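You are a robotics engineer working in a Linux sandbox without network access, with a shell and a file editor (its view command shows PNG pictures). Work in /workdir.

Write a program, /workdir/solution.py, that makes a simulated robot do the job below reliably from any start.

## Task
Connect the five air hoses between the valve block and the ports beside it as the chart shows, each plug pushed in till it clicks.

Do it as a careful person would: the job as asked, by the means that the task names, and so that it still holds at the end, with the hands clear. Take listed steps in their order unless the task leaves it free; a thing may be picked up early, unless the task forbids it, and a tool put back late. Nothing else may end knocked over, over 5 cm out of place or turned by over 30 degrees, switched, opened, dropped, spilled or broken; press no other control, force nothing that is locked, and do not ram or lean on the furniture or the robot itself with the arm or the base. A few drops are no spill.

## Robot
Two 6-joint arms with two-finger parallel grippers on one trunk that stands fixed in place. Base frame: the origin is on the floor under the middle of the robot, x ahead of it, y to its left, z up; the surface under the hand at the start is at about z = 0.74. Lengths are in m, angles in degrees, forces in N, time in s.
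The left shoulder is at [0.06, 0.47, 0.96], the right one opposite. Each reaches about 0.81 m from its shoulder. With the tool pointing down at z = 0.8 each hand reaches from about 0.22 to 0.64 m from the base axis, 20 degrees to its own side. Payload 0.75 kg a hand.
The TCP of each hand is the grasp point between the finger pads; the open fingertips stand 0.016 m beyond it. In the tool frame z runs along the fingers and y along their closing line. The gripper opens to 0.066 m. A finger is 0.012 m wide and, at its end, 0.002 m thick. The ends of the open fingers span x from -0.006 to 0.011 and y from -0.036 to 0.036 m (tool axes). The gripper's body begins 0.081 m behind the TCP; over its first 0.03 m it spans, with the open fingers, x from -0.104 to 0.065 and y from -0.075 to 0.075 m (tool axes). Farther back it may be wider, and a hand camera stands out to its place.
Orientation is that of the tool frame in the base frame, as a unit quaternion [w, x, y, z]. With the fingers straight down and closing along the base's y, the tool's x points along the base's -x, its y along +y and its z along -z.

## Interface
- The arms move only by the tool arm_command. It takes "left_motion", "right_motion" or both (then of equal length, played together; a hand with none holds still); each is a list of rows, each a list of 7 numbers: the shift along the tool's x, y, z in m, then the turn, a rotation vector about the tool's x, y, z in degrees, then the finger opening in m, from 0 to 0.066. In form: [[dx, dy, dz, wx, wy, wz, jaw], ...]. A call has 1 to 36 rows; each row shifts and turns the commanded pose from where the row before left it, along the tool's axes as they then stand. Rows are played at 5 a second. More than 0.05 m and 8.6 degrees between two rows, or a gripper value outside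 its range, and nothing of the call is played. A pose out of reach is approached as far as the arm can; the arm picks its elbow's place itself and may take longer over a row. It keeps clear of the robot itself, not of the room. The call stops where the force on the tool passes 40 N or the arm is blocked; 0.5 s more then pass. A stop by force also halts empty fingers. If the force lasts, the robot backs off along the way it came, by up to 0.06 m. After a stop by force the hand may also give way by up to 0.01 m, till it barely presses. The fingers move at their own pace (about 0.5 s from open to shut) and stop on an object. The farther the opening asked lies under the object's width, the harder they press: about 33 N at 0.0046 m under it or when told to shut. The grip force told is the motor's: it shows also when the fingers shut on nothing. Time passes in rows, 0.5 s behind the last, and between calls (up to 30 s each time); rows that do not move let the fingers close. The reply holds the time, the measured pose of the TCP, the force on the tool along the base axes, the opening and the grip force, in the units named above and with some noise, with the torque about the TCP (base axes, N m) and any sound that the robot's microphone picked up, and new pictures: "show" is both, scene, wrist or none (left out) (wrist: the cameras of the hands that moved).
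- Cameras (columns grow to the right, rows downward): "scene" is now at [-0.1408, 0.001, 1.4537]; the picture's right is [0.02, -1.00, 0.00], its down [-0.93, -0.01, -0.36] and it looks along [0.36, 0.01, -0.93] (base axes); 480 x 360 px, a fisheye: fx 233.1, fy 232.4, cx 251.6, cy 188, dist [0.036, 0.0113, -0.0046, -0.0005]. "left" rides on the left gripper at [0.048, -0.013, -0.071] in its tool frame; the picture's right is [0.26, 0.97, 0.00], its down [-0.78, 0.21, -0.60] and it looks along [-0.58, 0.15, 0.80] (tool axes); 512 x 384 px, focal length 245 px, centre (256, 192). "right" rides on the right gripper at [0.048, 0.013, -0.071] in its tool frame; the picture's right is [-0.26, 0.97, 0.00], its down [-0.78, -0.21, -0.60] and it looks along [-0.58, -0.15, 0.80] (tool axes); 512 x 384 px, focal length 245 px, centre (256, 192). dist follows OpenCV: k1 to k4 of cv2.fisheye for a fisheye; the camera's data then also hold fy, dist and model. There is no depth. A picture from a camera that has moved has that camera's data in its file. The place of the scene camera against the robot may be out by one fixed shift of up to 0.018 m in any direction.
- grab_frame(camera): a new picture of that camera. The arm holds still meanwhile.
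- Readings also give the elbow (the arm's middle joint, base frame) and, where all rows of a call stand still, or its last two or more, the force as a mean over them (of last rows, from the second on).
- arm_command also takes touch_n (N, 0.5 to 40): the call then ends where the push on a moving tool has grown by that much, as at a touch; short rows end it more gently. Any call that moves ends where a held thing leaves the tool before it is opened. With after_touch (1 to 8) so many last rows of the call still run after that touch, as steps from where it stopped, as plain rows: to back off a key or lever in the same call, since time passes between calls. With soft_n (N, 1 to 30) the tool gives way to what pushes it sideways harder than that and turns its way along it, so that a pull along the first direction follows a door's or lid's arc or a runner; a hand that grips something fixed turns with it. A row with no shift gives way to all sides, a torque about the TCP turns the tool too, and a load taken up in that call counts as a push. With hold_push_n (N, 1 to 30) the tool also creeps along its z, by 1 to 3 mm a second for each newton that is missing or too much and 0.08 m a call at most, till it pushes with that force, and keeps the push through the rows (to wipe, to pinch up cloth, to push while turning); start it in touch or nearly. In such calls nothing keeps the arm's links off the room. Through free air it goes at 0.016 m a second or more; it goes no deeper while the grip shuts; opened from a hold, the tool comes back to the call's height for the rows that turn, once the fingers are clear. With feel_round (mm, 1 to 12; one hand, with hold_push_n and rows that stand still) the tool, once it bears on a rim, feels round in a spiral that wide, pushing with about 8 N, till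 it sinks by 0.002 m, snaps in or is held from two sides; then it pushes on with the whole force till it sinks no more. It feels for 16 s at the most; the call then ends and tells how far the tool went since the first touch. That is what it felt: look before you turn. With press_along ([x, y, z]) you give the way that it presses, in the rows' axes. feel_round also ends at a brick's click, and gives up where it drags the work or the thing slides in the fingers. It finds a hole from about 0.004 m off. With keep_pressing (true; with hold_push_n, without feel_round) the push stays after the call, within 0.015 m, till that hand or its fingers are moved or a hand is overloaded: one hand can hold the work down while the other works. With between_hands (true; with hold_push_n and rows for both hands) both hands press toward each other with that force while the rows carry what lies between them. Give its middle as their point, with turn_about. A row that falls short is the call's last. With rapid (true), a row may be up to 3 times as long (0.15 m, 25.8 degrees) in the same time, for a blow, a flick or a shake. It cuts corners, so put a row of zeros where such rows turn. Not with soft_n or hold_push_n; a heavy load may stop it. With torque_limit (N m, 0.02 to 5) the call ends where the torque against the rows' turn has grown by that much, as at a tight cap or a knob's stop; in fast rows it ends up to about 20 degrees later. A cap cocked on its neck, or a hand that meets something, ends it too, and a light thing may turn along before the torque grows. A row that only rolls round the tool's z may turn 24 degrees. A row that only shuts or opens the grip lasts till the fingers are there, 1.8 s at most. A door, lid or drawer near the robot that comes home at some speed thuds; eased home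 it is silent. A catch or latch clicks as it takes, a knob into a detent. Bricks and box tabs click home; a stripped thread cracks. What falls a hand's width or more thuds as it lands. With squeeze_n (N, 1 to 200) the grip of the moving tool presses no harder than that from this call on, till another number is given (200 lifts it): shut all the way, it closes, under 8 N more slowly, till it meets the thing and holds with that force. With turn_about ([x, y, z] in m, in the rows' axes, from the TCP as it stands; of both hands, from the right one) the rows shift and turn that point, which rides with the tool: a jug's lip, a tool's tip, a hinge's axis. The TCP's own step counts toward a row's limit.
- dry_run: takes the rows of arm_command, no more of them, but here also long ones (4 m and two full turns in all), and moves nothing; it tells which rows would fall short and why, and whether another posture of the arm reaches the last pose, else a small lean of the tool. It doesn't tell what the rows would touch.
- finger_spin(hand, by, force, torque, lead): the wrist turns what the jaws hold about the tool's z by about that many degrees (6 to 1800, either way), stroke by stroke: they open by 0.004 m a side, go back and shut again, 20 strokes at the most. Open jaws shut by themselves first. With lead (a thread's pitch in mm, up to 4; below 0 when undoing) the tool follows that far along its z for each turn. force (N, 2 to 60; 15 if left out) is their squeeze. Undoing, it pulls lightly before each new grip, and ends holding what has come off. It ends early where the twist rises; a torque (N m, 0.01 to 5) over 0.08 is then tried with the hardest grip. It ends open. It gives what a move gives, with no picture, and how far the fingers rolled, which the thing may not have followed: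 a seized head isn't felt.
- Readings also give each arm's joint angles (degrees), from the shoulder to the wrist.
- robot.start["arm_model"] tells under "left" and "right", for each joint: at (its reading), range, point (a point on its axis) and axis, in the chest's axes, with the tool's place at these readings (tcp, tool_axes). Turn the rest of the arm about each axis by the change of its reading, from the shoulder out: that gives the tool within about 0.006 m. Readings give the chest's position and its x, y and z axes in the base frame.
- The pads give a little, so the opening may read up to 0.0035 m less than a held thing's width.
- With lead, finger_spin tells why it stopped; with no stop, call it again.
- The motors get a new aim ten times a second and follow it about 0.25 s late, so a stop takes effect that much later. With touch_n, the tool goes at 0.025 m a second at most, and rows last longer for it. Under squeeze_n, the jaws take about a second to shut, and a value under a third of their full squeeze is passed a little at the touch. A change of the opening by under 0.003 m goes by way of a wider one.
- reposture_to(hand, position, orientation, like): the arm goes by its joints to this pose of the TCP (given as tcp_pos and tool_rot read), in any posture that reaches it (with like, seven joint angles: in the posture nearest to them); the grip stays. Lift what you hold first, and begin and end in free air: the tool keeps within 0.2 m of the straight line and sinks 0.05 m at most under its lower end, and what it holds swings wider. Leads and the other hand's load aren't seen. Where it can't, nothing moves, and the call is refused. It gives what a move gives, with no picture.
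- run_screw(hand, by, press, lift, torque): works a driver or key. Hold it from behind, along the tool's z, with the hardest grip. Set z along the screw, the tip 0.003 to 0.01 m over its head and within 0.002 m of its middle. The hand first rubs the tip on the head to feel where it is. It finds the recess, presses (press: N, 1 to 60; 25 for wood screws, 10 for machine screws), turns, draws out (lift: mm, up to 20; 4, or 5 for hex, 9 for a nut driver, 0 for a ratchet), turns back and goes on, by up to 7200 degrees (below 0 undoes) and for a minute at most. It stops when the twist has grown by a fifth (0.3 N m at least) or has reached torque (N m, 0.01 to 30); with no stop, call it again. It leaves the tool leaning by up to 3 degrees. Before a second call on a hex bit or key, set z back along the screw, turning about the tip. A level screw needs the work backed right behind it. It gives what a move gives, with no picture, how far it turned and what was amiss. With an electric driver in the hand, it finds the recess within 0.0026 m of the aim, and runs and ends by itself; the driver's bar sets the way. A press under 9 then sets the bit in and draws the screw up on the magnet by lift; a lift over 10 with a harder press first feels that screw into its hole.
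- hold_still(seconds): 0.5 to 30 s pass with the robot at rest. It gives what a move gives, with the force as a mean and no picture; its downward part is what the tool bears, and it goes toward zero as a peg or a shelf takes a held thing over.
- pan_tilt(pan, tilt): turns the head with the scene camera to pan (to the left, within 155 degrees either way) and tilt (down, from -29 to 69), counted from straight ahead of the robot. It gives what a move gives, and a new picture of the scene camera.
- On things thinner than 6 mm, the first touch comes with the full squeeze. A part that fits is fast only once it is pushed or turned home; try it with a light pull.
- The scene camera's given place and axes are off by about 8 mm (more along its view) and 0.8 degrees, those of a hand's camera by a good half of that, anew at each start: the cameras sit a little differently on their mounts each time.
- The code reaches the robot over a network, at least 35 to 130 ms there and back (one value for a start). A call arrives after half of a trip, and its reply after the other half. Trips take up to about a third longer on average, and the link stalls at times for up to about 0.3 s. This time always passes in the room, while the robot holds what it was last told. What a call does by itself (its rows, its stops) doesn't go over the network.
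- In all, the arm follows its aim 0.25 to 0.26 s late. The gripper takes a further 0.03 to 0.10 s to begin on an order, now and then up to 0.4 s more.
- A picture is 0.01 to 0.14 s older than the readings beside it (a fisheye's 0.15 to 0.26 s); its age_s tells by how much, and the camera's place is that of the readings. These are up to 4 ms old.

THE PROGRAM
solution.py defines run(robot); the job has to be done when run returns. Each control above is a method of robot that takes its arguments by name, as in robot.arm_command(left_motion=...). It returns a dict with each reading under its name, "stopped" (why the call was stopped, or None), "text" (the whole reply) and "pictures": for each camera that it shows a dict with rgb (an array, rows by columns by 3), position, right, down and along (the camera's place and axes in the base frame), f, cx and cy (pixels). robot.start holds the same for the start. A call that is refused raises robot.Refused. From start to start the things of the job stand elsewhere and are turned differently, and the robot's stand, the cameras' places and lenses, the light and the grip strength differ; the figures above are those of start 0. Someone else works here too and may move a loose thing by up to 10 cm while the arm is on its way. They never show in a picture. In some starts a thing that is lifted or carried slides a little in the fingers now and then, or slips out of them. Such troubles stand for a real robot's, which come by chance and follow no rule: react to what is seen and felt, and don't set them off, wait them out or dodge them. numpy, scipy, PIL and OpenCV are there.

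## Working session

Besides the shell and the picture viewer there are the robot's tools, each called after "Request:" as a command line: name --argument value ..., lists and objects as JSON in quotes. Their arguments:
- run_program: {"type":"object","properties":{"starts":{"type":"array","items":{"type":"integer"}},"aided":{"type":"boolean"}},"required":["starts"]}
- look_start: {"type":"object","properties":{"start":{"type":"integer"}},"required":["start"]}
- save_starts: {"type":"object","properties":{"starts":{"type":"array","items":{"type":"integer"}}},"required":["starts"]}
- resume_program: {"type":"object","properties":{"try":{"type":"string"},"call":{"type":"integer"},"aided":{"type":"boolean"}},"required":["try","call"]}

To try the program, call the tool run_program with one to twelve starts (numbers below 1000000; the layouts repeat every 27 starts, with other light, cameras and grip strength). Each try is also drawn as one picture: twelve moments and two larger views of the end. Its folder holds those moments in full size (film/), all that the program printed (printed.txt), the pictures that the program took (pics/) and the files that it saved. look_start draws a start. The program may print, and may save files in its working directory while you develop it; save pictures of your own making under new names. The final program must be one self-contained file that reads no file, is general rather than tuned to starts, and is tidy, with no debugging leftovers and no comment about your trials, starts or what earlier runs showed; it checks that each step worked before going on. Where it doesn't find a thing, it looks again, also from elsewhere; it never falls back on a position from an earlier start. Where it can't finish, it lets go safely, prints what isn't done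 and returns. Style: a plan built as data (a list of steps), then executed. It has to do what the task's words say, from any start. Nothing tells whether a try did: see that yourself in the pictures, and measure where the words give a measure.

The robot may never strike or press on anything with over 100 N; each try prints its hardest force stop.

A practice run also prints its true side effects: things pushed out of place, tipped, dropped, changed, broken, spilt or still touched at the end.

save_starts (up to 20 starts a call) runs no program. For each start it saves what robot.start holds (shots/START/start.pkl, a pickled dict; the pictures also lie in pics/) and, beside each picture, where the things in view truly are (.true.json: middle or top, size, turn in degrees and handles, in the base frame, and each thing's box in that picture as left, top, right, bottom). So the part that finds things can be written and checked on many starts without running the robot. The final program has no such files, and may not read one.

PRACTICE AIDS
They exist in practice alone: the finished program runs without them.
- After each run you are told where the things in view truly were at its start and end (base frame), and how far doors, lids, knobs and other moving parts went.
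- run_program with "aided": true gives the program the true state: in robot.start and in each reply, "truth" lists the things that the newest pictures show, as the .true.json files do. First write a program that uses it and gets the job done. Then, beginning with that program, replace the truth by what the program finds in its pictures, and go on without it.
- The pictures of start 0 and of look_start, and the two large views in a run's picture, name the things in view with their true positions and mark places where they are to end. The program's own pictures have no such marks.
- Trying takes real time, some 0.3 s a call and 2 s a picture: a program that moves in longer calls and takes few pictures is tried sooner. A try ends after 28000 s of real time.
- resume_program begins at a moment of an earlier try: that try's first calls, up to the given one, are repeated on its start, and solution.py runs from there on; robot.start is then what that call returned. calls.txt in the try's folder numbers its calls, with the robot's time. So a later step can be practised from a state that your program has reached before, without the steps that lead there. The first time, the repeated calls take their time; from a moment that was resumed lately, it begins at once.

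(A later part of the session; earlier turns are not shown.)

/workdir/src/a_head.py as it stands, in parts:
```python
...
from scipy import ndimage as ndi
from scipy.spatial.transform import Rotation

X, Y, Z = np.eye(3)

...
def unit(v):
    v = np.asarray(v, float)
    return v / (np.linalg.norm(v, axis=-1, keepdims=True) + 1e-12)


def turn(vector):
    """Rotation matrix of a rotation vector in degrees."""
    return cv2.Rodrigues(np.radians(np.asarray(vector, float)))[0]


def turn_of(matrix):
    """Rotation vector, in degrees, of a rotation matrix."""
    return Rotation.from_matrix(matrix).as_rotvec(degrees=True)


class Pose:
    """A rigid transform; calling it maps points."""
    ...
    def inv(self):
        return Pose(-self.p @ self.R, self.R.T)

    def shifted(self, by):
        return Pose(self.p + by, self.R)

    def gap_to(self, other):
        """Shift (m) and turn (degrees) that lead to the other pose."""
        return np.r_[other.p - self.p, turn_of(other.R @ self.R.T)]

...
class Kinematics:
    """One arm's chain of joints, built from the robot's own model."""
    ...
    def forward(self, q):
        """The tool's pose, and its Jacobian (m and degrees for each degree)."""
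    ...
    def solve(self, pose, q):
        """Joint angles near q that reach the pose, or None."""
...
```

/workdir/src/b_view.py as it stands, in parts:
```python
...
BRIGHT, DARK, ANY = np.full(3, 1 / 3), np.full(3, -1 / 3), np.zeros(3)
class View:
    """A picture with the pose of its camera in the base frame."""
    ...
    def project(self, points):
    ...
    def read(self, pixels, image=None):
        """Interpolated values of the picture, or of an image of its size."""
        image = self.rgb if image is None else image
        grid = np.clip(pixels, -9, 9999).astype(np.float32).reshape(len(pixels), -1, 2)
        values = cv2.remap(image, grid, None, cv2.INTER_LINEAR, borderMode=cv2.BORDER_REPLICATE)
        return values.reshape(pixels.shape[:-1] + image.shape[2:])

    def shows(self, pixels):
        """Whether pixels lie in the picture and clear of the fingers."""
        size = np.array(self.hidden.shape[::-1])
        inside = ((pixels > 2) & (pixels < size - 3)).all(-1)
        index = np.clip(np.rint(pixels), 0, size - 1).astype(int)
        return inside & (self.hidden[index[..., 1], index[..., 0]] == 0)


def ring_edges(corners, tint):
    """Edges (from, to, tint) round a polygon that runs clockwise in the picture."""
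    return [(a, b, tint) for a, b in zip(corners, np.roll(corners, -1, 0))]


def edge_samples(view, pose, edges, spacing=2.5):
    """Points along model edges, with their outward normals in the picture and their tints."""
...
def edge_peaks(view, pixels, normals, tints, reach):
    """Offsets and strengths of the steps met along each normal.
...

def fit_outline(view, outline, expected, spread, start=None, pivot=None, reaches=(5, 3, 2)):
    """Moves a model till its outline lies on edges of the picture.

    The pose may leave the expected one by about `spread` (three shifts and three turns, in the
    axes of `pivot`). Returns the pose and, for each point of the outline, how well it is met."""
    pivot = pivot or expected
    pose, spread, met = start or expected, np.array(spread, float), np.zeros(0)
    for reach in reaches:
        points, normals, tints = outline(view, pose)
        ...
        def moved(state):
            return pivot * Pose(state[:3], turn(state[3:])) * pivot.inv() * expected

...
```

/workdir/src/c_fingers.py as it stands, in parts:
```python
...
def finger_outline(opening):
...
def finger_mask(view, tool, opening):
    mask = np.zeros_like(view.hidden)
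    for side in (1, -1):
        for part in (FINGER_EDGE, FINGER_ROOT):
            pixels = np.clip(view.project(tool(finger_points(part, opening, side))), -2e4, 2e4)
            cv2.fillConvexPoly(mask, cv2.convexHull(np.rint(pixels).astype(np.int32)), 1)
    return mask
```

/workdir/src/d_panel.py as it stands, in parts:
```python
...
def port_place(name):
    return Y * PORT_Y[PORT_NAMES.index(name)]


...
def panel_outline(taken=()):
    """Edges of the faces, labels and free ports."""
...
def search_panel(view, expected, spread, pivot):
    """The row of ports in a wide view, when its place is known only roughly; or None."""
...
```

```bash
cd /workdir; python3 - <<'E'
s=open('src/b_view.py').read()
s=s[:s.index('def fit_outline')]+'''def displaced(pose, state, pivot):
    """The pose after a shift and a turn given in the pivot's axes."""
    return pivot * Pose(state[:3], turn(state[3:6])) * pivot.inv() * pose


def fit_outline(view, outline, expected, spread, start=None, pivot=None, reaches=(5, 3, 2)):
    """Moves a model till its outline lies on edges of the picture.

    The pose may leave the expected one by about `spread`: three shifts and three turns in the
    axes of `pivot`; a seventh number frees the view's focal length as well.
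    Returns the pose and the share of the outline that is met."""
    pivot = pivot or expected
    pose, spread, focal = start or expected, np.array(spread, float), view.focal
    local = pivot.inv() * pose * expected.inv() * pivot
    state = np.r_[local.p, turn_of(local.R), 0][:len(spread)]
    for reach in reaches:
        points, normals, tints = outline(view, pose)
        if len(points) < 8:
            return pose, 0.0
        pixels = view.project(pose(points))
        offsets, strength = edge_peaks(view, pixels, normals, tints, reach)

        def across(state):
            view.focal = focal * (1 + state[6:].sum())
            return ((view.project(displaced(expected, state, pivot)(points)) - pixels) * normals).sum(1)

        slopes = np.array([across(state + step * 0.01) * 100 for step in np.diag(spread)]).T
        for width in np.geomspace(0.6 * reach, 0.7, 6):
            miss = offsets - across(state)[:, None]
            weight = strength * np.exp(-0.5 * (miss / width) ** 2)
            miss = (weight * miss).sum(1) / (weight.sum(1) + 1e-9)
            met = weight.max(1)
            weighted = slopes.T * met / 1.5
            state += spread * np.linalg.solve(weighted @ slopes + np.eye(len(state)), weighted @ miss - state / spread)
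        across(state)
        pose = displaced(expected, state, pivot)
    return pose, float(met.mean())


def best_shift(view, outline, pose, shifts):
    """For each of many shifts of the model, how much of its outline falls on fitting contrast."""
    points, normals, tints = outline(view, pose)
    if len(points) < 8:
        return np.zeros(len(shifts))
    points, normals, tints = (column[::len(points) // 90 + 1] for column in (points, normals, tints))
    log = np.log(cv2.GaussianBlur(view.rgb, (0, 0), 1.2) + 8)
    pixels = view.project(pose(points) + shifts[:, None])
    step = view.read(pixels - 2 * normals, log) - view.read(pixels + 2 * normals, log)
    contrast = np.where(tints.any(1), (step * tints).sum(2), 0.5 * np.abs(step).mean(2))
    return np.tanh(contrast / 0.4).mean(1)


def lattice(*ranges):
    """All points of a grid given as (half width, step) along x, y and z."""
    axes = [np.arange(-half, half + step / 2, step) for half, step in ranges]
    return np.stack(np.meshgrid(*axes), -1).reshape(-1, len(axes))
'''
s=s.replace('def best_shift','def shift_scores')
open('src/b_view.py','w').write(s)
E
cat > src/e_plug.py <<'E'


# ---------------------------------------------------------------- plugs
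# A plug's frame sits in the middle of its coloured body: x toward the nose, z out of a flat.

TINTS = {"white": np.array([0.1, 0.3, 0.6]), "blue": np.array([-0.9, 0.1, 0.8]), "red": np.array([1.0, -0.8, -0.2]),
         "yellow": np.array([0.45, 0.65, -1.0]), "green": np.array([-0.7, 1.0, -0.3])}
# Profiles as (x, radius); the body has eight flats, its radius is that of their corners.
PROFILE = np.array([[-0.0130, 0.0070], [-0.0110, 0.00866], [0.0120, 0.00866], [0.0130, 0.0078],
                    [-0.0230, 0.0037], [-0.0160, 0.0057], [-0.0130, 0.0057],
                    [0.0130, 0.0037], [0.0255, 0.0037], [0.0270, 0.0027]])
BODY, TAIL, NOSE = PROFILE[:4], PROFILE[4:7], PROFILE[7:]


def lathe(profile, corners):
    angle = (np.arange(corners) + 0.5) * 2 * np.pi / corners
    return np.array([[x, r * np.cos(a), r * np.sin(a)] for x, r in profile for a in angle])


def hull_of(view, pose, points):
    """Those points that make the silhouette of a convex body, clockwise in the picture."""
    pixels = view.project(pose(points)).astype(np.float32)
    return points[cv2.convexHull(pixels, returnPoints=False)[:, 0]]


def plug_outline(colour, held=False):
    def outline(view, pose):
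        eye, tint = pose.inv()(view.pose.p), TINTS[colour]
        hulls = [hull_of(view, pose, lathe(*part)) for part in ((BODY, 8), (TAIL, 20), (NOSE, 16))]
        shapes = [view.project(pose(hull)).astype(np.float32) for hull in hulls]
        nearness = [0, 1 if eye[0] < BODY[0, 0] else -1, 1 if eye[0] > BODY[-1, 0] else -1]
        parts = []
        for part, hull in enumerate(hulls):
            points, normals, tints = edge_samples(view, pose, ring_edges(hull, ANY if part else tint), 2)
            pixels = view.project(pose(points))
            depth = np.array([[cv2.pointPolygonTest(shape, tuple(pixel), True) for pixel in pixels] for shape in shapes])
            seen = view.shows(pixels) | (held & (points[:, 1] * np.sign(eye[1]) < 0.005))
            for other in range(3):
                if nearness[other] > nearness[part]:
                    seen &= depth[other] < -1
            if part and colour != "white":
                tints[depth[0] > 0] = -tint
            parts.append((points[seen], normals[seen], tints[seen]))
        return [np.concatenate(column) for column in zip(*parts)]
    return outline


def hide(view, pose, points, margin=2):
    """Marks the silhouette of a convex body as hiding what lies behind it."""
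    points = points[view.pose.inv()(pose(points))[:, 2] > 0.002]
    if len(points) > 2:
        shape = np.rint(np.clip(view.project(pose(hull_of(view, pose, points))), -2e4, 2e4)).astype(np.int32)
        cv2.fillConvexPoly(view.hidden, shape, 1)
        cv2.polylines(view.hidden, [shape], True, 1, 2 * margin)
E
cat > src/f_hand.py <<'E'


# ---------------------------------------------------------------- a hand

WIDE = 0.066
FINGERS_DOWN = np.diag([-1.0, 1.0, -1.0])
# Spread of an arm's faults: six joint zeros, the wrist's sag, the tool's and the shoulder's place.
FAULT_SPREAD = np.r_[1, 1, 1, 3, 3, 3, 8, np.full(3, 0.002), np.full(3, 0.002)]


class Stuck(Exception):
    """A step could not be done as planned."""


def attitude(yaw=0.0, pitch=0.0, lean=0.0):
    """Tool axes: the fingers point down and `pitch` toward the heading `yaw`, leaning about that heading."""
    return turn(Z * yaw) @ turn(X * lean) @ turn(Y * -pitch) @ FINGERS_DOWN


class Hand:
    """An arm with its gripper and camera. Poses are true ones: readings corrected by the known faults."""

    def __init__(self, robot, name):
        start = robot.start
        self.robot, self.name, self.side = robot, name, 1 if name == "left" else -1
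        self.arm = Kinematics(start["arm_model"][name], Pose(start["chest position"]))
        self.faults = np.zeros(len(FAULT_SPREAD))
        self.q = self.arm.home
        self.note(start)
        self.aim, self.aim_q, self.jaw = self.read, self.q, WIDE
        view = View(start["pictures"][name])
        self.mount, self.focal = self.read.inv() * view.pose, view.focal
        self.balance = np.ones(3)
        self.drag, self.lags = np.zeros(6), [[] for _ in range(6)]

    def note(self, reply):
        w, x, y, z = reply[f"{self.name}_tool_rot"]
        self.read = Pose(reply[f"{self.name}_tcp_pos"], Rotation.from_quat([x, y, z, w]).as_matrix())
        joints = np.array(reply[f"{self.name}_joint angles"])[self.arm.used]
        finer = self.arm.solve(self.read, joints)
        self.q = joints if finer is None else finer
        self.force = np.array(reply[f"{self.name}_contact_force"])
        self.opening = reply[f"{self.name}_opening"]
        self.reply = reply

    def joint_faults(self, q):
        tool, jacobian = self.arm.forward(q)
        lever = np.degrees(jacobian[2]) + np.cross(jacobian[3:].T, tool.R @ Z * -0.12)[:, 2]
        return self.faults[:6] + self.faults[6] * lever * [0, 0, 0, 1, 1, 0]

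    def pose_at(self, q):
        return Pose(self.faults[10:]) * self.arm.forward(q + self.joint_faults(q))[0] * Pose(self.faults[7:10])

    @property
    def pose(self):
        return self.pose_at(self.q)

    def joints_for(self, pose, near=None):
        """Joint readings at which the tool truly has this pose, or None."""
        q = self.arm.solve(Pose(-self.faults[10:]) * pose * Pose(-self.faults[7:10]), self.q if near is None else near)
        return None if q is None else q - self.joint_faults(q - self.faults[:6])

    def ease(self, pose):
        """Degrees by which a pose keeps clear of a stretched arm, a straight wrist and the joints' ends."""
        heading = np.degrees(np.arctan2(-pose.R[0, 1], pose.R[1, 1]))
        near = self.arm.home - np.r_[np.zeros(5), heading * -self.arm.axes[5, 2]]
        q = self.joints_for(pose, near)
        if q is None:
            return -1.0
        return min(q[2] - 16, q[4] - 8, (q - self.arm.range[:, 0]).min() - 3, (self.arm.range[:, 1] - q).min() - 3)

    def play(self, aims, rest=0, **options):
        """Sends a series of aims (in the robot's own reckoning) as rows."""
        rows = []
        for aim in aims:
            gap = self.aim.gap_to(aim)
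            count = int(max(np.linalg.norm(gap[:3]) / 0.048, np.linalg.norm(gap[3:]) / 8.4)) + 1
            for _ in range(count):
                after = self.aim.moved(gap / count)
                step, self.aim = self.aim.inv() * after, after
                rows.append([*step.p.tolist(), *turn_of(step.R).tolist(), self.jaw])
        rows += [[0.0] * 6 + [self.jaw]] * rest
        for first in range(0, len(rows), 36):
            last = first + 36 >= len(rows)
            self.note(self.robot.arm_command(**{f"{self.name}_motion": rows[first:first + 36]}, **(options if last else {})))
            if self.reply["stopped"]:
                self.aim, self.aim_q, self.drag = self.read, self.q, np.zeros(6)
                raise Stuck(f"the {self.name} arm was stopped: {self.reply['stopped']}")

    def lag(self):
        """How far each joint stays behind its aim for friction."""
        return np.array([np.clip(np.median(seen[-25:]), 0, 1.5) if seen else 0.0 for seen in self.lags])

    def go(self, *poses, jaw=None, pace=1.0, look=False):
        """Moves along straight lines through the poses."""
        self.jaw = self.jaw if jaw is None else float(jaw)
        here, path = self.pose, [self.q]
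        for pose in poses:
            gap = here.gap_to(pose)
            count = int(max(np.linalg.norm(gap[:3]) / 0.035, np.linalg.norm(gap[3:]) / 7) / pace) + 1
            for k in range(1, count + 1):
                q = self.joints_for(here.moved(gap * k / count), path[-1])
                if q is None:
                    raise Stuck(f"the {self.name} arm cannot reach {np.round(pose.p, 3)}")
                path.append(q)
            here = pose
        aims, drag = [], self.drag
        for before, q in zip(path, path[1:]):
            drag = np.clip(drag + (q - before) / 0.15, -1, 1)
            self.aim_q = q + 0.8 * self.lag() * drag
            aims.append(self.arm.forward(self.aim_q)[0])
        self.drag = drag
        self.play(aims, rest=2 if look else 0, show="wrist" if look else "none")
        for joint in np.flatnonzero(np.abs(path[-1] - path[-2]) > 0.25):
            self.lags[joint].append((self.aim_q - self.q)[joint] * drag[joint])
        return self.view() if look else None

    def nudge(self, pose):
        """A small move that builds on how far each joint now stands from its aim."""
        q = self.joints_for(pose)
        if q is None:
            raise Stuck(f"the {self.name} arm cannot reach {np.round(pose.p, 3)}")
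        drag = np.clip(self.drag + (q - self.q) / 0.15, -1, 1)
        self.aim_q = self.aim_q + 0.85 * (q - self.q) + 0.6 * self.lag() * (drag - self.drag)
        self.drag = drag
        self.play([self.arm.forward(self.aim_q)[0]])

    def settle(self, pose, within=0.0008, tries=6, point=(0, 0, 0.01), counts=(1, 1, 1)):
        """Nudges till a point of the tool is where the pose wants it."""
        for _ in range(tries):
            if np.linalg.norm((pose(point) - self.pose(point)) * counts) < within:
                break
            self.nudge(pose)

    def grip(self, jaw, **options):
        self.jaw = float(jaw)
        self.play([], rest=4, **options)

    def view(self, fresh=False):
        """The hand camera's picture, with the fingers masked."""
        if fresh:
            self.play([], rest=1, show="wrist")
        view = View(self.reply["pictures"][self.name])
        view.q, view.opening = self.q, self.opening
        return self.place(view)

    def place(self, view):
        """Gives a view the camera's pose and lens as they are now known."""
        view.tool = self.pose_at(view.q)
        view.pose, view.focal = view.tool * self.mount, self.focal
        view.hidden = cv2.dilate(finger_mask(view, view.tool, view.opening), np.ones((5, 5), np.uint8))
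        return view
E
cat > src/g_cal.py <<'E'


# ---------------------------------------------------------------- calibration

def find_mount(hand, views):
    """Where the camera truly sits on the gripper, from the outline of the fingers."""
    stated, shifts = hand.mount, lattice(*[(0.012, 0.001)] * 3)
    scores = -0.002 * ((shifts / 0.004) ** 2).sum(1)
    for view in views:
        view.pose, view.focal, view.hidden = stated, hand.focal, np.zeros_like(view.hidden)
        scores += shift_scores(view, finger_outline(view.opening), Pose(), shifts)
    start = Pose(shifts[scores.argmax()])
    fits = [fit_outline(view, finger_outline(view.opening), Pose(), [0.004] * 3 + [0.5] * 3, start, stated, (6, 4, 2))
            for view in views]
    gaps = [Pose().gap_to(pose) for pose, met in fits if met > 0.85 * max(met for _, met in fits)]
    hand.mount = Pose().moved(np.median(gaps, 0)).inv() * stated


def fit_faults(hands, sightings, panel):
    """Finds the arms' faults and the row's place from sightings (hand, joints, tool in the row's frame)."""
    def unpack(values):
        for hand, faults in zip(hands, values[4:].reshape(2, -1)):
            hand.faults = faults * FAULT_SPREAD
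        return Pose(panel.p + values[:3] * 0.01, turn(Z * values[3]))

    def misses(values):
        row = unpack(values)
        gaps = np.array([hand.pose_at(q).gap_to(row * tool) for hand, q, tool in sightings]) / ([0.0015] * 3 + [0.4] * 3)
        gaps /= (1 + (gaps ** 2).mean(1, keepdims=True) / 4) ** 0.35
        return np.r_[gaps.ravel(), values[4:], values[3] / 2, (row.p[2] - TABLE - PORT_HEIGHT) / 0.003]

    first = np.r_[np.zeros(3), turn_of(panel.R)[2], np.concatenate([hand.faults / FAULT_SPREAD for hand in hands])]
    return unpack(least_squares(misses, first, max_nfev=15, x_scale=10.0).x)
E
sed -i 's/^from scipy.spatial.transform import Rotation/from scipy.optimize import least_squares\nfrom scipy.spatial.transform import Rotation/; s/^X, Y, Z = np.eye(3)/X, Y, Z = np.eye(3)\nTABLE = 0.74/' src/a_head.py
sed -i 's/^BRASS = /PORT_HEIGHT = 0.04\nBRASS = /' src/d_panel.py
cat > src/h_cell.py <<'E'


# ---------------------------------------------------------------- the job

# Looks at the ports for calibration: (y aimed at, yaw, pitch, lean, distance), for the left hand.
CALIBRATION_LOOKS = [(0.06, -5, 35, -15, 0.19), (0.10, 35, 20, 0, 0.22), (0.18, 25, 5, 15, 0.21),
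                     (0.16, -5, 15, -18, 0.20), (0.12, -40, 25, 0, 0.22), (0.02, -35, 5, 12, 0.22),
                     (0.08, 0, 25, 0, 0.16)]


class Job:
    def __init__(self, robot):
        self.hands = [Hand(robot, "left"), Hand(robot, "right")]
        self.panel, self.sightings = None, []
        self.taken = {}

    def rest_pose(self, hand):
        return Pose([0.30, 0.33 * hand.side, 0.98], attitude())

    def park(self, hand):
        here = hand.pose
        hand.go(self.rest_pose(hand), jaw=WIDE)

    def find_panel(self):
        """Finds the row of ports roughly, from as many places as it takes."""
        for hand in sorted(self.hands, key=lambda hand: -hand.pose.p[1] * hand.side):
            views = [hand.go(Pose(self.rest_pose(hand).p + 0.05 * X, attitude(0, 20)), jaw=jaw, look=True)
                     for jaw in (WIDE, 0.04, 0.018)]
            hand.finger_views = views
            find_mount(hand, views)
        for y, x in ((0.08, 0.37), (0.2, 0.35), (0.0, 0.41), (0.12, 0.31)):
            for hand in self.hands:
                view = hand.go(Pose([x, y * hand.side, TABLE + 0.13], attitude(-10 * hand.side, 42)), jaw=WIDE, look=True)
                for ahead in (0.15, 0.20, 0.11, 0.26):
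                    expected = Pose([x + ahead, 0, TABLE + PORT_HEIGHT])
                    seen = search_panel(view, expected, [0.04, 0.12, 0.012, 4, 4, 5], Pose(view.tool.p))
                    if seen:
                        self.sightings.append((hand, view.q, seen.inv() * view.tool))
                        self.panel = fit_faults(self.hands, self.sightings, Pose(seen.p))
                        return
                self.park(hand)
        raise Stuck("the row of ports was not found")

    def calibrate(self, hand):
        """Learns the lens, the camera's seat and the arm's faults from several looks at the ports."""
        looks = []
        for y, yaw, pitch, lean, distance in CALIBRATION_LOOKS:
            R = self.panel.R @ attitude(yaw * hand.side, pitch, lean * hand.side)
            poses = (Pose(self.panel([0, (y + more) * hand.side, 0]) - R @ (unit([-0.36, 0, 0.93]) * distance + [0.048, 0, -0.071]), R)
                     for more in np.arange(0, 0.2, 0.03))
            pose = next((pose for pose in poses if hand.ease(pose) > 12), None)
            if pose is None:
                continue
            view = hand.go(pose, jaw=WIDE, look=True)
            seen = search_panel(view, self.panel, [0.015] * 3 + [4] * 3, Pose(view.tool.p))
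            if seen:
                looks.append((view, view.pose.inv() * seen))
                self.sightings.append((hand, view.q, seen.inv() * view.tool))
                self.panel = fit_faults(self.hands, self.sightings, self.panel)
        self.park(hand)
        if len(looks) < 3:
            raise Stuck(f"the {hand.name} camera saw the ports too seldom")
        spread = [0.02] * 3 + [5] * 3
        for view, seen in looks:
            fit_outline(view, panel_outline(), view.pose * seen, spread + [0.04], pivot=view.pose, reaches=(3, 3, 2))
        hand.focal = np.median([view.focal for view, _ in looks], 0)
        find_mount(hand, hand.finger_views)
        self.sightings = [sighting for sighting in self.sightings if sighting[0] is not hand]
        for view, seen in looks:
            hand.place(view)
            seen = fit_outline(view, panel_outline(), view.pose * seen, spread, pivot=view.pose, reaches=(7, 5, 3, 2))[0]
            self.sightings.append((hand, view.q, seen.inv() * view.tool))
        self.panel = fit_faults(self.hands, self.sightings, self.panel)
E
cat > dbg.py <<'E'


# ======== development harness
import pickle, contextlib, time, traceback
np.set_printoptions(precision=4, suppress=True, linewidth=170)
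class Tap:
    def __init__(s, robot):
        s.r, s.start, s.Refused, s.log = robot, robot.start, robot.Refused, []
    def __getattr__(s, n):
        def f(**k):
            rep = getattr(s.r, n)(**k); s.log.append((n, k, rep))
            if rep.get('truth'): s.truth = rep['truth']
            return rep
        return f
VIEWS = []
def keep(tag, v, **k):
    c = lambda x: ('Pose', x.p, x.R) if isinstance(x, Pose) else x
    VIEWS.append(dict(tag=tag, call=len(TAP.log), data=v.data, pose=c(v.pose), tool=c(v.tool), focal=v.focal, opening=v.opening, q=v.q, **{a: c(b) for a, b in k.items()}))
def true_plugs(truth, colour):
    out = []
    for t in truth:
        if t['name'] == colour + ' hose plug': out.append((np.array(t['centre']), t['yaw'], t.get('tilt')))
    return out
def harness(robot, body):
    global TAP
    TAP = Tap(robot)
    try:
        with open('out.txt', 'w', buffering=1) as f, contextlib.redirect_stdout(f):
            body(TAP)
    finally:
        pickle.dump(VIEWS, open('views.pkl', 'wb'))
        pickle.dump([('start', {}, robot.start)] + TAP.log, open('log.pkl', 'wb'))
E
cat > exp1.py <<'E'
def mm(v): return (np.array(v)*1000).round(1)
def body(robot):
    job=Job(robot); t0=time.process_time()
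    job.find_panel(); print('panel',job.panel.p,turn_of(job.panel.R),time.process_time()-t0)
    for h in job.hands:
        job.calibrate(h); print(h.name,'panel',job.panel.p,turn_of(job.panel.R),h.focal,mm(h.mount.p),h.faults,h.lag(),time.process_time()-t0)
    for h,q,t in job.sightings: print(h.name,(h.pose_at(q).gap_to(job.panel*t)*[1000,1000,1000,1,1,1]).round(1))
    pickle.dump([(h.name,q,t.p,t.R) for h,q,t in job.sightings],open('sight.pkl','wb'))
    for colour,hi,port,pitch in (('yellow',0,'BACK',20),('green',1,'EJECT',20)):
        h=job.hands[hi]
        c,yaw,_=max(true_plugs(robot.start['truth'],colour),key=lambda t:t[0][1]*h.side)
        yaw=(yaw+90)%180-90+90*h.side
        plug=Pose(c,turn(Z*yaw))*Pose([-.002,0,0])
        R=attitude(0,pitch); G=Pose(-R@[.003,0,.009],R)
        for back in (0.05,0.02):
            v=h.go((plug*G).shifted(Z*back),jaw=0.03,look=True)
            S=lattice((.012,.001),(.012,.001),(0,1)); sc=shift_scores(v,plug_outline(colour),plug,S)
            seen,met=fit_outline(v,plug_outline(colour),plug,[.01,.01,.003,3,2,5],plug.shifted(S[sc.argmax()]))
            keep('table',v,plug=seen,colour=colour); print('plug',mm(seen.p-plug.p),turn_of(plug.R.T@seen.R),met)
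        plug=Pose(seen.p,turn(Z*np.degrees(np.arctan2(seen.R[1,0],seen.R[0,0]))))
        h.go((plug*G).shifted(Z*.012)); print('go',mm(h.pose.p-(plug*G).p))
        for k in range(4): h.nudge((plug*G).shifted(Z*.012)); print('nudge',mm(h.pose.p-(plug*G).p),h.force)
        for z in (.008,.004,.002,0,-.002):
            h.nudge((plug*G).shifted(Z*z)); print('down',z,mm(h.pose.p-(plug*G).p),h.force)
            if h.force[2]>6: break
        h.grip(0); print('grip',h.opening,h.force)
        v=h.go(h.pose.shifted(Z*.04),look=True)
        ex=v.tool*G.inv(); S=lattice((.008,.0007),(0,1),(.006,.0007))@ex.R.T; sc=shift_scores(v,plug_outline(colour,True),ex,S)
        sp=[.004,.0004,.003,3,8,1]
        seen,met=fit_outline(v,plug_outline(colour,True),ex,sp,ex.shifted(S[sc.argmax()])); keep('held',v,plug=seen,colour=colour,ex=ex)
        held=v.tool.inv()*seen; print('held',mm((ex.inv()*seen).p),turn_of(ex.R.T@seen.R),met)
        panel=job.panel
        def at(gap,up=0): return panel*Pose(port_place(port)+[-.027-gap,0,up])*held.inv()
        def report():
            c,yaw,tilt=min(true_plugs(robot.truth,colour),key=lambda t:np.linalg.norm(t[0]-h.pose.p))
            e=panel.inv()*h.pose*held
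            print('   true',c,yaw,tilt,'est tip',mm(e([.027,0,0])-port_place(port)),turn_of(e.R).round(1),'port from truth',(c-e([.002,0,0])).round(4))
        for gap,up in ((.06,.04),(.025,0),(.008,0)):
            h.go(at(gap,up)); 
            if not up: h.settle(at(gap,up))
            v=h.view(True)
            seen,met=fit_outline(v,plug_outline(colour,True),v.tool*G.inv(),sp,v.tool*held); keep('held',v,plug=seen,colour=colour,ex=v.tool*G.inv())
            held=v.tool.inv()*seen; print('held',mm((G*held).p),turn_of((G*held).R),met)
            hide(v,seen,lathe(PROFILE,8))
            S=lattice((0,1),(.006,.0005),(.006,.0005)); sc=shift_scores(v,panel_outline(),panel,S)
            p2,met=fit_outline(v,panel_outline(),panel,[.002]*3+[.5]*3,panel.shifted(S[sc.argmax()]),Pose(v.tool.p)); keep('port',v,panel=p2,plug=seen)
            print('port',mm(p2(port_place(port))-panel(port_place(port))),turn_of(p2.R),met); panel=p2; report()
        tip=held([.027,0,0])
        h.settle(at(.003),.0005,point=tip,counts=(.3,1,1))
        for k in range(18):
            e=panel.inv()*h.pose*held; x=e([.027,0,0])[0]
            h.nudge(at(-x-.002)); e=panel.inv()*h.pose*held
            print('push',mm(e([.027,0,0])-port_place(port)),turn_of(e.R).round(1),h.force,h.opening,[l for l in h.reply['text'].split('\n') if 'sound' in l or 'click' in l])
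            if 'click' in h.reply['text'] or np.linalg.norm(h.force)>28: break
        print(h.reply['text'][-200:],h.reply.keys())
        v=h.view(True); keep('in',v,panel=panel,plug=v.tool*held); report()
        h.grip(.026); h.go(h.pose.shifted([-.01,0,.04])); v=h.view(True); keep('out',v,panel=panel); report()
        h.go(h.pose.shifted([-.05,0,.05])); job.park(h)
def run(robot): harness(robot,body)
E
cat src/*.py dbg.py exp1.py > solution.py; python3 -c "exec(open('solution.py').read())"
```

```text
(no output)
```

Request:
run_program --starts '[4]' --aided true

```text
start 4: the program crashed; ended at 13 s after 7 calls; force stops 0; side effects: none; picture: runs/008_start4/film.png
truly, at the start (base frame, m): blue air hose middle [0.469, 0.085, 0.743]; blue hose plug middle [0.473, 0.318, 0.748], turned 179.0 degrees; blue hose plug middle [0.465, -0.148, 0.748], turned 179.0 degrees; white air hose middle [0.433, -0.165, 0.743]; white hose plug middle [0.455, 0.067, 0.748], turned 178.0 degrees; white hose plug middle [0.401, -0.396, 0.748], turned 172.0 degrees; red air hose middle [0.431, 0.0, 0.744]; red hose plug middle [0.423, 0.233, 0.748], turned -179.0 degrees; red hose plug middle [0.466, -0.228, 0.748], turned -159.0 degrees; green air hose middle [0.354, 0.042, 0.743]; green hose plug middle [0.326, 0.274, 0.748], turned -173.0 degrees; green hose plug middle [0.383, -0.189, 0.748], turned -173.0 degrees; yellow air hose middle [0.278, 0.062, 0.743]; yellow hose plug middle [0.281, 0.295, 0.748], turned 179.0 degrees; yellow hose plug middle [0.276, -0.171, 0.748], turned 179.0 degrees
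truly, at the end (base frame, m): blue air hose middle [0.469, 0.085, 0.743]; blue hose plug middle [0.465, -0.148, 0.748], turned 179.0 degrees; white air hose middle [0.433, -0.165, 0.743]; white hose plug middle [0.455, 0.067, 0.748], turned 178.0 degrees; white hose plug middle [0.401, -0.396, 0.748], turned 172.0 degrees; red air hose middle [0.431, 0.0, 0.744]; red hose plug middle [0.466, -0.228, 0.748], turned -159.0 degrees; green air hose middle [0.354, 0.042, 0.743]; green hose plug middle [0.326, 0.274, 0.748], turned -173.0 degrees; green hose plug middle [0.383, -0.189, 0.748], turned -173.0 degrees; yellow air hose middle [0.278, 0.062, 0.743]; yellow hose plug middle [0.281, 0.295, 0.748], turned 179.0 degrees; yellow hose plug middle [0.276, -0.171, 0.748], turned 179.0 degrees; blue-banded pack middle [0.392, -0.574, 0.765], turned 0.0 degrees; red-banded pack middle [0.307, -0.574, 0.765], turned 0.0 degrees; yellow-banded pack middle [0.477, -0.574, 0.765], turned 0.0 degrees
Traceback (most recent call last):
  File "solution.py", line 780, in run
    def run(robot): harness(robot,body)
                    ~~~~~~~^^^^^^^^^^^^
  File "solution.py", line 718, in harness
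    body(TAP)
    ~~~~^^^^^
  File "solution.py", line 725, in body
    job.find_panel(); print('panel',job.panel.p,turn_of(job.panel.R),time.process_time()-t0)
    ~~~~~~~~~~~~~~^^
  File "solution.py", line 652, in find_panel
    seen = search_panel(view, expected, [0.04, 0.12, 0.012, 4, 4, 5], Pose(view.tool.p))
  File "solution.py", line 377, in search_panel
    return pose if met.mean() > 0.3 else None
                   ^^^^^^^^
AttributeError: 'float' object has no attribute 'mean'
```

```bash
cd /workdir; cat $(ls -d runs/* | tail -1)/out.txt | cut -c1-260
```

```text
(no output)
```

```bash
cd /workdir; sed -i 's/return pose if met.mean() > 0.3/return pose if met > 0.4/' src/d_panel.py; cat src/*.py dbg.py exp1.py > solution.py
```

```text
(no output)
```

Request:
run_program --starts '[4]' --aided true

```text
start 4: the program ran to its end; ended at 178 s after 139 calls; force stops 0; side effects: none; picture: runs/009_start4/film.png
truly, at the start (base frame, m): blue air hose middle [0.469, 0.085, 0.743]; blue hose plug middle [0.473, 0.318, 0.748], turned 179.0 degrees; blue hose plug middle [0.465, -0.148, 0.748], turned 179.0 degrees; white air hose middle [0.433, -0.165, 0.743]; white hose plug middle [0.455, 0.067, 0.748], turned 178.0 degrees; white hose plug middle [0.401, -0.396, 0.748], turned 172.0 degrees; red air hose middle [0.431, 0.0, 0.744]; red hose plug middle [0.423, 0.233, 0.748], turned -179.0 degrees; red hose plug middle [0.466, -0.228, 0.748], turned -159.0 degrees; green air hose middle [0.354, 0.042, 0.743]; green hose plug middle [0.326, 0.274, 0.748], turned -173.0 degrees; green hose plug middle [0.383, -0.189, 0.748], turned -173.0 degrees; yellow air hose middle [0.278, 0.062, 0.743]; yellow hose plug middle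 [0.281, 0.295, 0.748], turned 179.0 degrees; yellow hose plug middle [0.276, -0.171, 0.748], turned 179.0 degrees
truly, at the end (base frame, m): blue air hose middle [0.469, 0.085, 0.743]; blue hose plug middle [0.473, 0.318, 0.748], turned 179.0 degrees; blue hose plug middle [0.465, -0.148, 0.748], turned 179.0 degrees; white air hose middle [0.434, -0.165, 0.743]; white hose plug middle [0.455, 0.067, 0.748], turned 178.0 degrees; white hose plug middle [0.401, -0.396, 0.748], turned 172.0 degrees; red air hose middle [0.431, 0.0, 0.744]; red hose plug middle [0.423, 0.233, 0.748], turned -179.0 degrees; red hose plug middle [0.466, -0.228, 0.748], turned -159.0 degrees; green air hose middle [0.372, -0.154, 0.744]; green hose plug middle [0.356, 0.074, 0.748], turned 178.0 degrees; green hose plug middle [0.48, -0.336, 0.748], turned -113.0 degrees; yellow air hose middle [0.328, -0.003, 0.746]; yellow hose plug middle [0.484, 0.164, 0.748], turned 133.0 degrees; yellow hose plug middle [0.27, -0.201, 0.748], turned -160.0 degrees; red-banded pack middle [0.307, -0.574, 0.765], turned 0.0 degrees
```

```bash
cd /workdir; cat $(ls -d runs/* | tail -1)/out.txt | cut -c1-260
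```

```text
panel [ 0.5247 -0.0131  0.7804] [0.     0.     0.4865] 2.001730345
left panel [ 0.5228 -0.0096  0.779 ] [0.     0.     0.9318] [243.0249 243.0249] [ 46.5 -15.5 -66.4] [ 0.2329  0.375   0.3853 -3.7322 -1.9396  3.341  -1.6532  0.001   0.0003 -0.0009 -0.      0.      0.0005] [0.0216 0.4251 0.2035 0.     0.1052 0.0539] 7.68139746
right panel [ 0.509  -0.022   0.7783] [ 0.     0.    -0.605] [243.4069 243.4069] [ 51.6  16.3 -75.3] [-0.6329  0.2827  0.2291  0.9831  1.2958 -0.7147 -5.481   0.0011  0.     -0.0011  0.0006  0.0002  0.0004] [0.0828 0.6924 0.5389 0.     0.588  0.137 ] 15.159192
left [-0.1 -1.3 -0.3 -0.2  0.  -0. ]
left [-0.5 -0.2  0.6  0.  -0.2  0. ]
left [-0.3  1.7  0.6  0.2  0.2 -0.1]
left [0.2 0.2 0.2 0.1 0.3 0.1]
left [ 0.3 -0.4 -0.9 -0.1  0.1 -0.1]
right [ 0.3  1.5 -0.6  0.1  0.   0.2]
right [ 0.1  0.8  0.5 -0.   0.1 -0. ]
right [ 0.4 -1.5 -0.4 -0.   0.2  0.2]
right [-0.5 -0.5  0.3 -0.2 -0.  -0.3]
right [ 0.2 -0.2  0.5  0.1  0.3 -0. ]
plug [-0.8  1.2 -0.1] [ 0.0981  0.3143 -0.1803] 0.6931649824471507
plug [-0.4 -0.3  0.8] [ 2.7957 -1.6351  0.411 ] 0.6011595806141085
go [ 1.6 -3.  13.3]
nudge [ 0.4 -1.2 11.7] [0.4 1.3 1.3]
nudge [-0.6  0.6 11. ] [ 1.9 -2.1 -1.3]
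nudge [-1.4  1.7 11.4] [-1.1  0.4 -2. ]
nudge [ 0.3  0.7 11.7] [-1.5  1.4 -2.6]
down 0.008 [ 1.3 -0.9  9.1] [-0.3  1.   0.4]
down 0.004 [ 0.5 -1.5  6.2] [-0.1  0.1  2.2]
down 0.002 [-0.7 -0.7  3.3] [-2.1  0.4  1.7]
down 0 [-0.7  0.  -0.4] [-1.9  0.5  1.7]
down -0.002 [ 1.6  0.6 -0.8] [0.1 1.  1.6]
grip 0.0152 [-0.6  1.1  1.8]
held [ 0.3 -0.2  0.7] [ 0.6144 -1.8687 -0.616 ] 0.569126652834027
held [ 0.7 -0.1  0.3] [ 0.395  -1.9753 -0.1445] 0.5431797661148959
port [ 0.9 -1.2  1.2] [ 0.0702 -0.0436 -0.6649] 0.8858231668226543
   true [0.428 0.157 0.82 ] 90.0 88 est tip [-60.6   1.3  38.8] [-0.3  0.4  0.6] port from truth [ 0.5136 -0.0231  0.781 ]
held [ 0.  -0.2  0.9] [ 0.473  -1.6072 -0.526 ] 0.5856308421756431
port [-0.5 -0.4  1. ] [-0.0573 -0.1699 -0.6852] 0.8331475045933064
   true [0.464 0.155 0.781] 90.0 89 est tip [-25.4  -1.3  -1.2] [-0.1  0.2 -0.4] port from truth [ 0.5144 -0.0229  0.7821]
held [ 0.3 -0.1  0.7] [ 0.4604 -1.8983 -0.312 ] 0.5552210071514198
port [-0.3 -0.1 -0.1] [-0.0486 -0.0239 -0.681 ] 0.7812904168864673
   true [0.482 0.155 0.782] 90.0 89 est tip [-7.4 -0.4 -0.6] [ 0.  -0.6  0.4] port from truth [ 0.5144 -0.0235  0.7828]
push [-3.7 -0.2 -0.7] [0.2 0.2 0.1] [-7.3  2.9  1.4] 0.0152 []
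push [-3.5 -0.8 -0.4] [0.1 0.2 0. ] [-6.3  3.   3.2] 0.0152 []
push [-3.5 -1.  -0.6] [ 0.   0.3 -0. ] [-8.3  4.7  0.9] 0.0152 []
push [-3.7 -1.5 -0.9] [-0.   0.3  0.2] [-9.1  2.   1.9] 0.0152 []
push [-3.7 -1.8 -1. ] [ 0.2  0.3 -0.3] [-9.4  3.3  2.4] 0.0152 []
push [-3.6 -2.  -1.1] [-0.   0.2 -0. ] [-7.7  1.5  0.8] 0.0152 []
push [-3.7 -2.3 -1.3] [-0.1  0.1 -0.2] [-7.6 -1.   1.2] 0.0152 []
push [-3.7 -2.4 -1.3] [ 0.1  0.1 -0.7] [-7.1 -0.3  0.6] 0.0152 []
push [-3.7 -2.5 -1.3] [ 0.1  0.1 -0.8] [-6.4 -1.4 -3.1] 0.0152 []
push [-3.7 -2.4 -1.4] [-0.2  0.1 -0.4] [-5.  -4.9 -1.1] 0.0152 []
push [-3.7 -2.3 -1.2] [-0.1 -0.  -0.3] [-8.8 -2.2 -3.4] 0.0152 []
push [-3.7 -2.2 -1.1] [ 0.1 -0.  -0.5] [-7.6 -2.4 -3.5] 0.0152 []
push [-3.6 -1.2 -0.6] [ 0.4  0.1 -0.2] [-10.3  -3.   -3. ] 0.0152 []
push [-3.6 -1.2 -0.5] [0.1 0.2 0.1] [-10.8  -1.9  -1.4] 0.0152 []
push [-3.6 -1.3 -0.4] [-0.   0.2 -0. ] [-12.2  -1.   -1.8] 0.0152 []
push [-3.5 -1.3 -0.4] [ 0.1  0.3 -0.2] [-13.3  -1.7  -0.8] 0.0152 []
push [-3.5 -1.4 -0.3] [-0.1  0.3 -0.1] [-15.2  -0.6  -1.9] 0.0152 []
push [-3.2 -1.4 -0.1] [-0.3  0.2  0.4] [-16.4  -2.   -0.2] 0.0152 []
joints allow a turn about the tool's z of: [220.0, -120.0]
chest position: [-0.0003, 0.0001, 0.9598]
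chest axes: [[1.0, 0.0, 0.0005], [0.0, 1.0, 0.0], [-0.0005, 0.0, 1.0]]
head pan, tilt: [20.1, 68.8] dict_keys(['stopped', 'text', 'time', 'left_tcp_pos', 'left_tool_rot', 'left_contact_force', 'left_moment', 'left_opening', 'left_grasp_force', 'left_joint angles', 'left_elbow', 'right_tcp_pos', 'right_tool_rot', 'right_contact_fo
   true [0.485 0.154 0.783] 91.0 88 est tip [-3.2 -1.5 -0.1] [-0.3  0.2  0.4] port from truth [ 0.5132 -0.0233  0.783 ]
   true [0.485 0.158 0.748] 97.0 89 est tip [ 3.9 14.1 39. ] [ 0.  -0.8  1.6] port from truth [ 0.5061 -0.0345  0.7093]
plug [-4.2 -2.3 -1.4] [-1.3263  0.6798 -1.1078] 0.6226215189294543
plug [-4.4 -2.4 -1.1] [-1.7606  0.4738 -1.2678] 0.5609764733541506
go [-0.8  0.4 11.7]
nudge [-2.6 -1.2 11.2] [-3.3 -5.   1.1]
nudge [ 0.3  1.9 12. ] [-3.  -2.9  1.4]
nudge [ 1.1  1.7 12.3] [0.9 0.8 0. ]
nudge [-1.2 -2.8 10.1] [ 3.3  3.1 -0.3]
down 0.008 [ 1.4  0.2 10.6] [-3.6 -3.3  2.6]
down 0.004 [2.2 1.4 5.9] [1.6 0.2 1.6]
down 0.002 [-0.1 -1.1  0.4] [-0.5 -1.   1.4]
down 0 [-0.1 -1.1  0. ] [-3.6 -5.1  6.1]
grip 0.0153 [-3.2 -2.9  4.6]
held [-1.3  0.   0.6] [-1.2648 -2.2519 -0.1242] 0.5506806312441882
held [-1.1  0.   0.4] [-1.5029 -2.4286 -0.3812] 0.5857547588845379
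port [1.5 4.2 1.7] [-0.0686 -0.2722 -0.8888] 0.7375294305524829
   true [ 0.427 -0.327  0.818] -90.0 88 est tip [-62.2  -1.8  36.6] [0.1 0.4 0. ] port from truth [ 0.5142 -0.0129  0.7813]
held [ 0.5 -0.3 -0.5] [-0.7035 -3.7422  0.0443] 0.5456731308862647
port [-0.2  0.4  1.5] [-0.0348 -0.1621 -0.9256] 0.6895170352864594
   true [ 0.463 -0.327  0.781] -90.0 88 est tip [-25.2  -1.4  -2.3] [ 0.5 -1.   0.3] port from truth [ 0.5132 -0.0132  0.7837]
held [ 0.1 -0.3 -0.3] [-0.8343 -3.2981  0.1955] 0.5314181172781426
port [-0.7  0.7 -0.1] [-0.0825 -0.0814 -1.1896] 0.6765849060980437
   true [ 0.482 -0.326  0.785] -91.0 87 est tip [-5.2 -1.5  2.1] [-0.2 -0.1  0.2] port from truth [ 0.5122 -0.0121  0.783 ]
push [-2.9  0.7 -0.2] [ 0.  -0.1  0.2] [-1.8 -1.   2. ] 0.0152 []
push [-2.3 -0.5 -1.7] [-0.2  0.6  0.2] [-4.9 -1.3  1.7] 0.0152 []
push [-2.1 -0.5 -1.7] [-0.1  0.6 -0.3] [-9.4 -2.3 -0.5] 0.0152 []
push [-1.9 -0.2 -1.8] [ 0.   0.4 -0.4] [-7.7 -0.3  2.3] 0.0152 []
push [-2.1  0.1 -2.2] [-0.3  0.   0. ] [-8.9 -1.7  1.7] 0.0152 []
push [-2.2  0.2 -2.2] [-0.2  0.   0.3] [-8.7 -1.5 -2. ] 0.0152 []
push [-2.2  0.3 -2.1] [-0.2  0.2  0.6] [-7.5 -0.2 -4.4] 0.0152 []
push [-2.2  0.2 -1.7] [0.2 0.6 0.1] [-6.9 -0.8 -5.6] 0.0152 []
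push [-2.   0.2 -1.2] [-0.   0.4 -0.1] [-11.   -1.6  -5.5] 0.0152 []
push [-2.1  0.3 -0.9] [-0.   0.4 -0.1] [-13.2  -1.8  -5.4] 0.0152 []
push [-1.9  0.2 -0.6] [-0.2  0.2 -0.3] [-17.5  -2.6  -3.2] 0.0152 []
push [-1.8  0.3 -0.4] [-0.4  0.2 -0.1] [-20.2  -2.6  -1.7] 0.0152 []
push [-1.7  0.6 -0.5] [-0.2  0.2  0.1] [-19.8  -3.    1.1] 0.0152 []
push [-1.3  0.9 -0.6] [-0.1  0.2  0.4] [-23.2  -3.3   2.7] 0.0152 []
push [-1.3  1.2 -0.7] [0.  0.3 0.5] [-26.9  -4.5   2.7] 0.0152 []
push [-0.9  1.3 -0.6] [0.2 0.2 0.2] [-25.8  -2.9   3.6] 0.0152 []
push [-0.8  1.5 -0.6] [-0.   0.3 -0.1] [-28.5  -4.1   1.1] 0.0152 []
joints allow a turn about the tool's z of: [140.0, -210.0]
chest position: [-0.0004, 0.0001, 0.9598]
chest axes: [[1.0, 0.0, 0.0006], [0.0, 1.0, 0.0], [-0.0006, 0.0, 1.0]]
head pan, tilt: [20.1, 68.8] dict_keys(['stopped', 'text', 'time', 'left_tcp_pos', 'left_tool_rot', 'left_contact_force', 'left_moment', 'left_opening', 'left_grasp_force', 'left_joint angles', 'left_elbow', 'right_tcp_pos', 'right_tool_rot', 'right_contact_fo
   true [ 0.485 -0.323  0.783] -90.0 86 est tip [-0.7  1.5 -0.6] [ 0.   0.3 -0.3] port from truth [ 0.5107 -0.0123  0.7835]
   true [ 0.48  -0.336  0.748] -113.0 88 est tip [-0.1 -0.3 43.2] [ 0.6 -0.7 -0.1] port from truth [ 0.5051 -0.0235  0.7051]
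```

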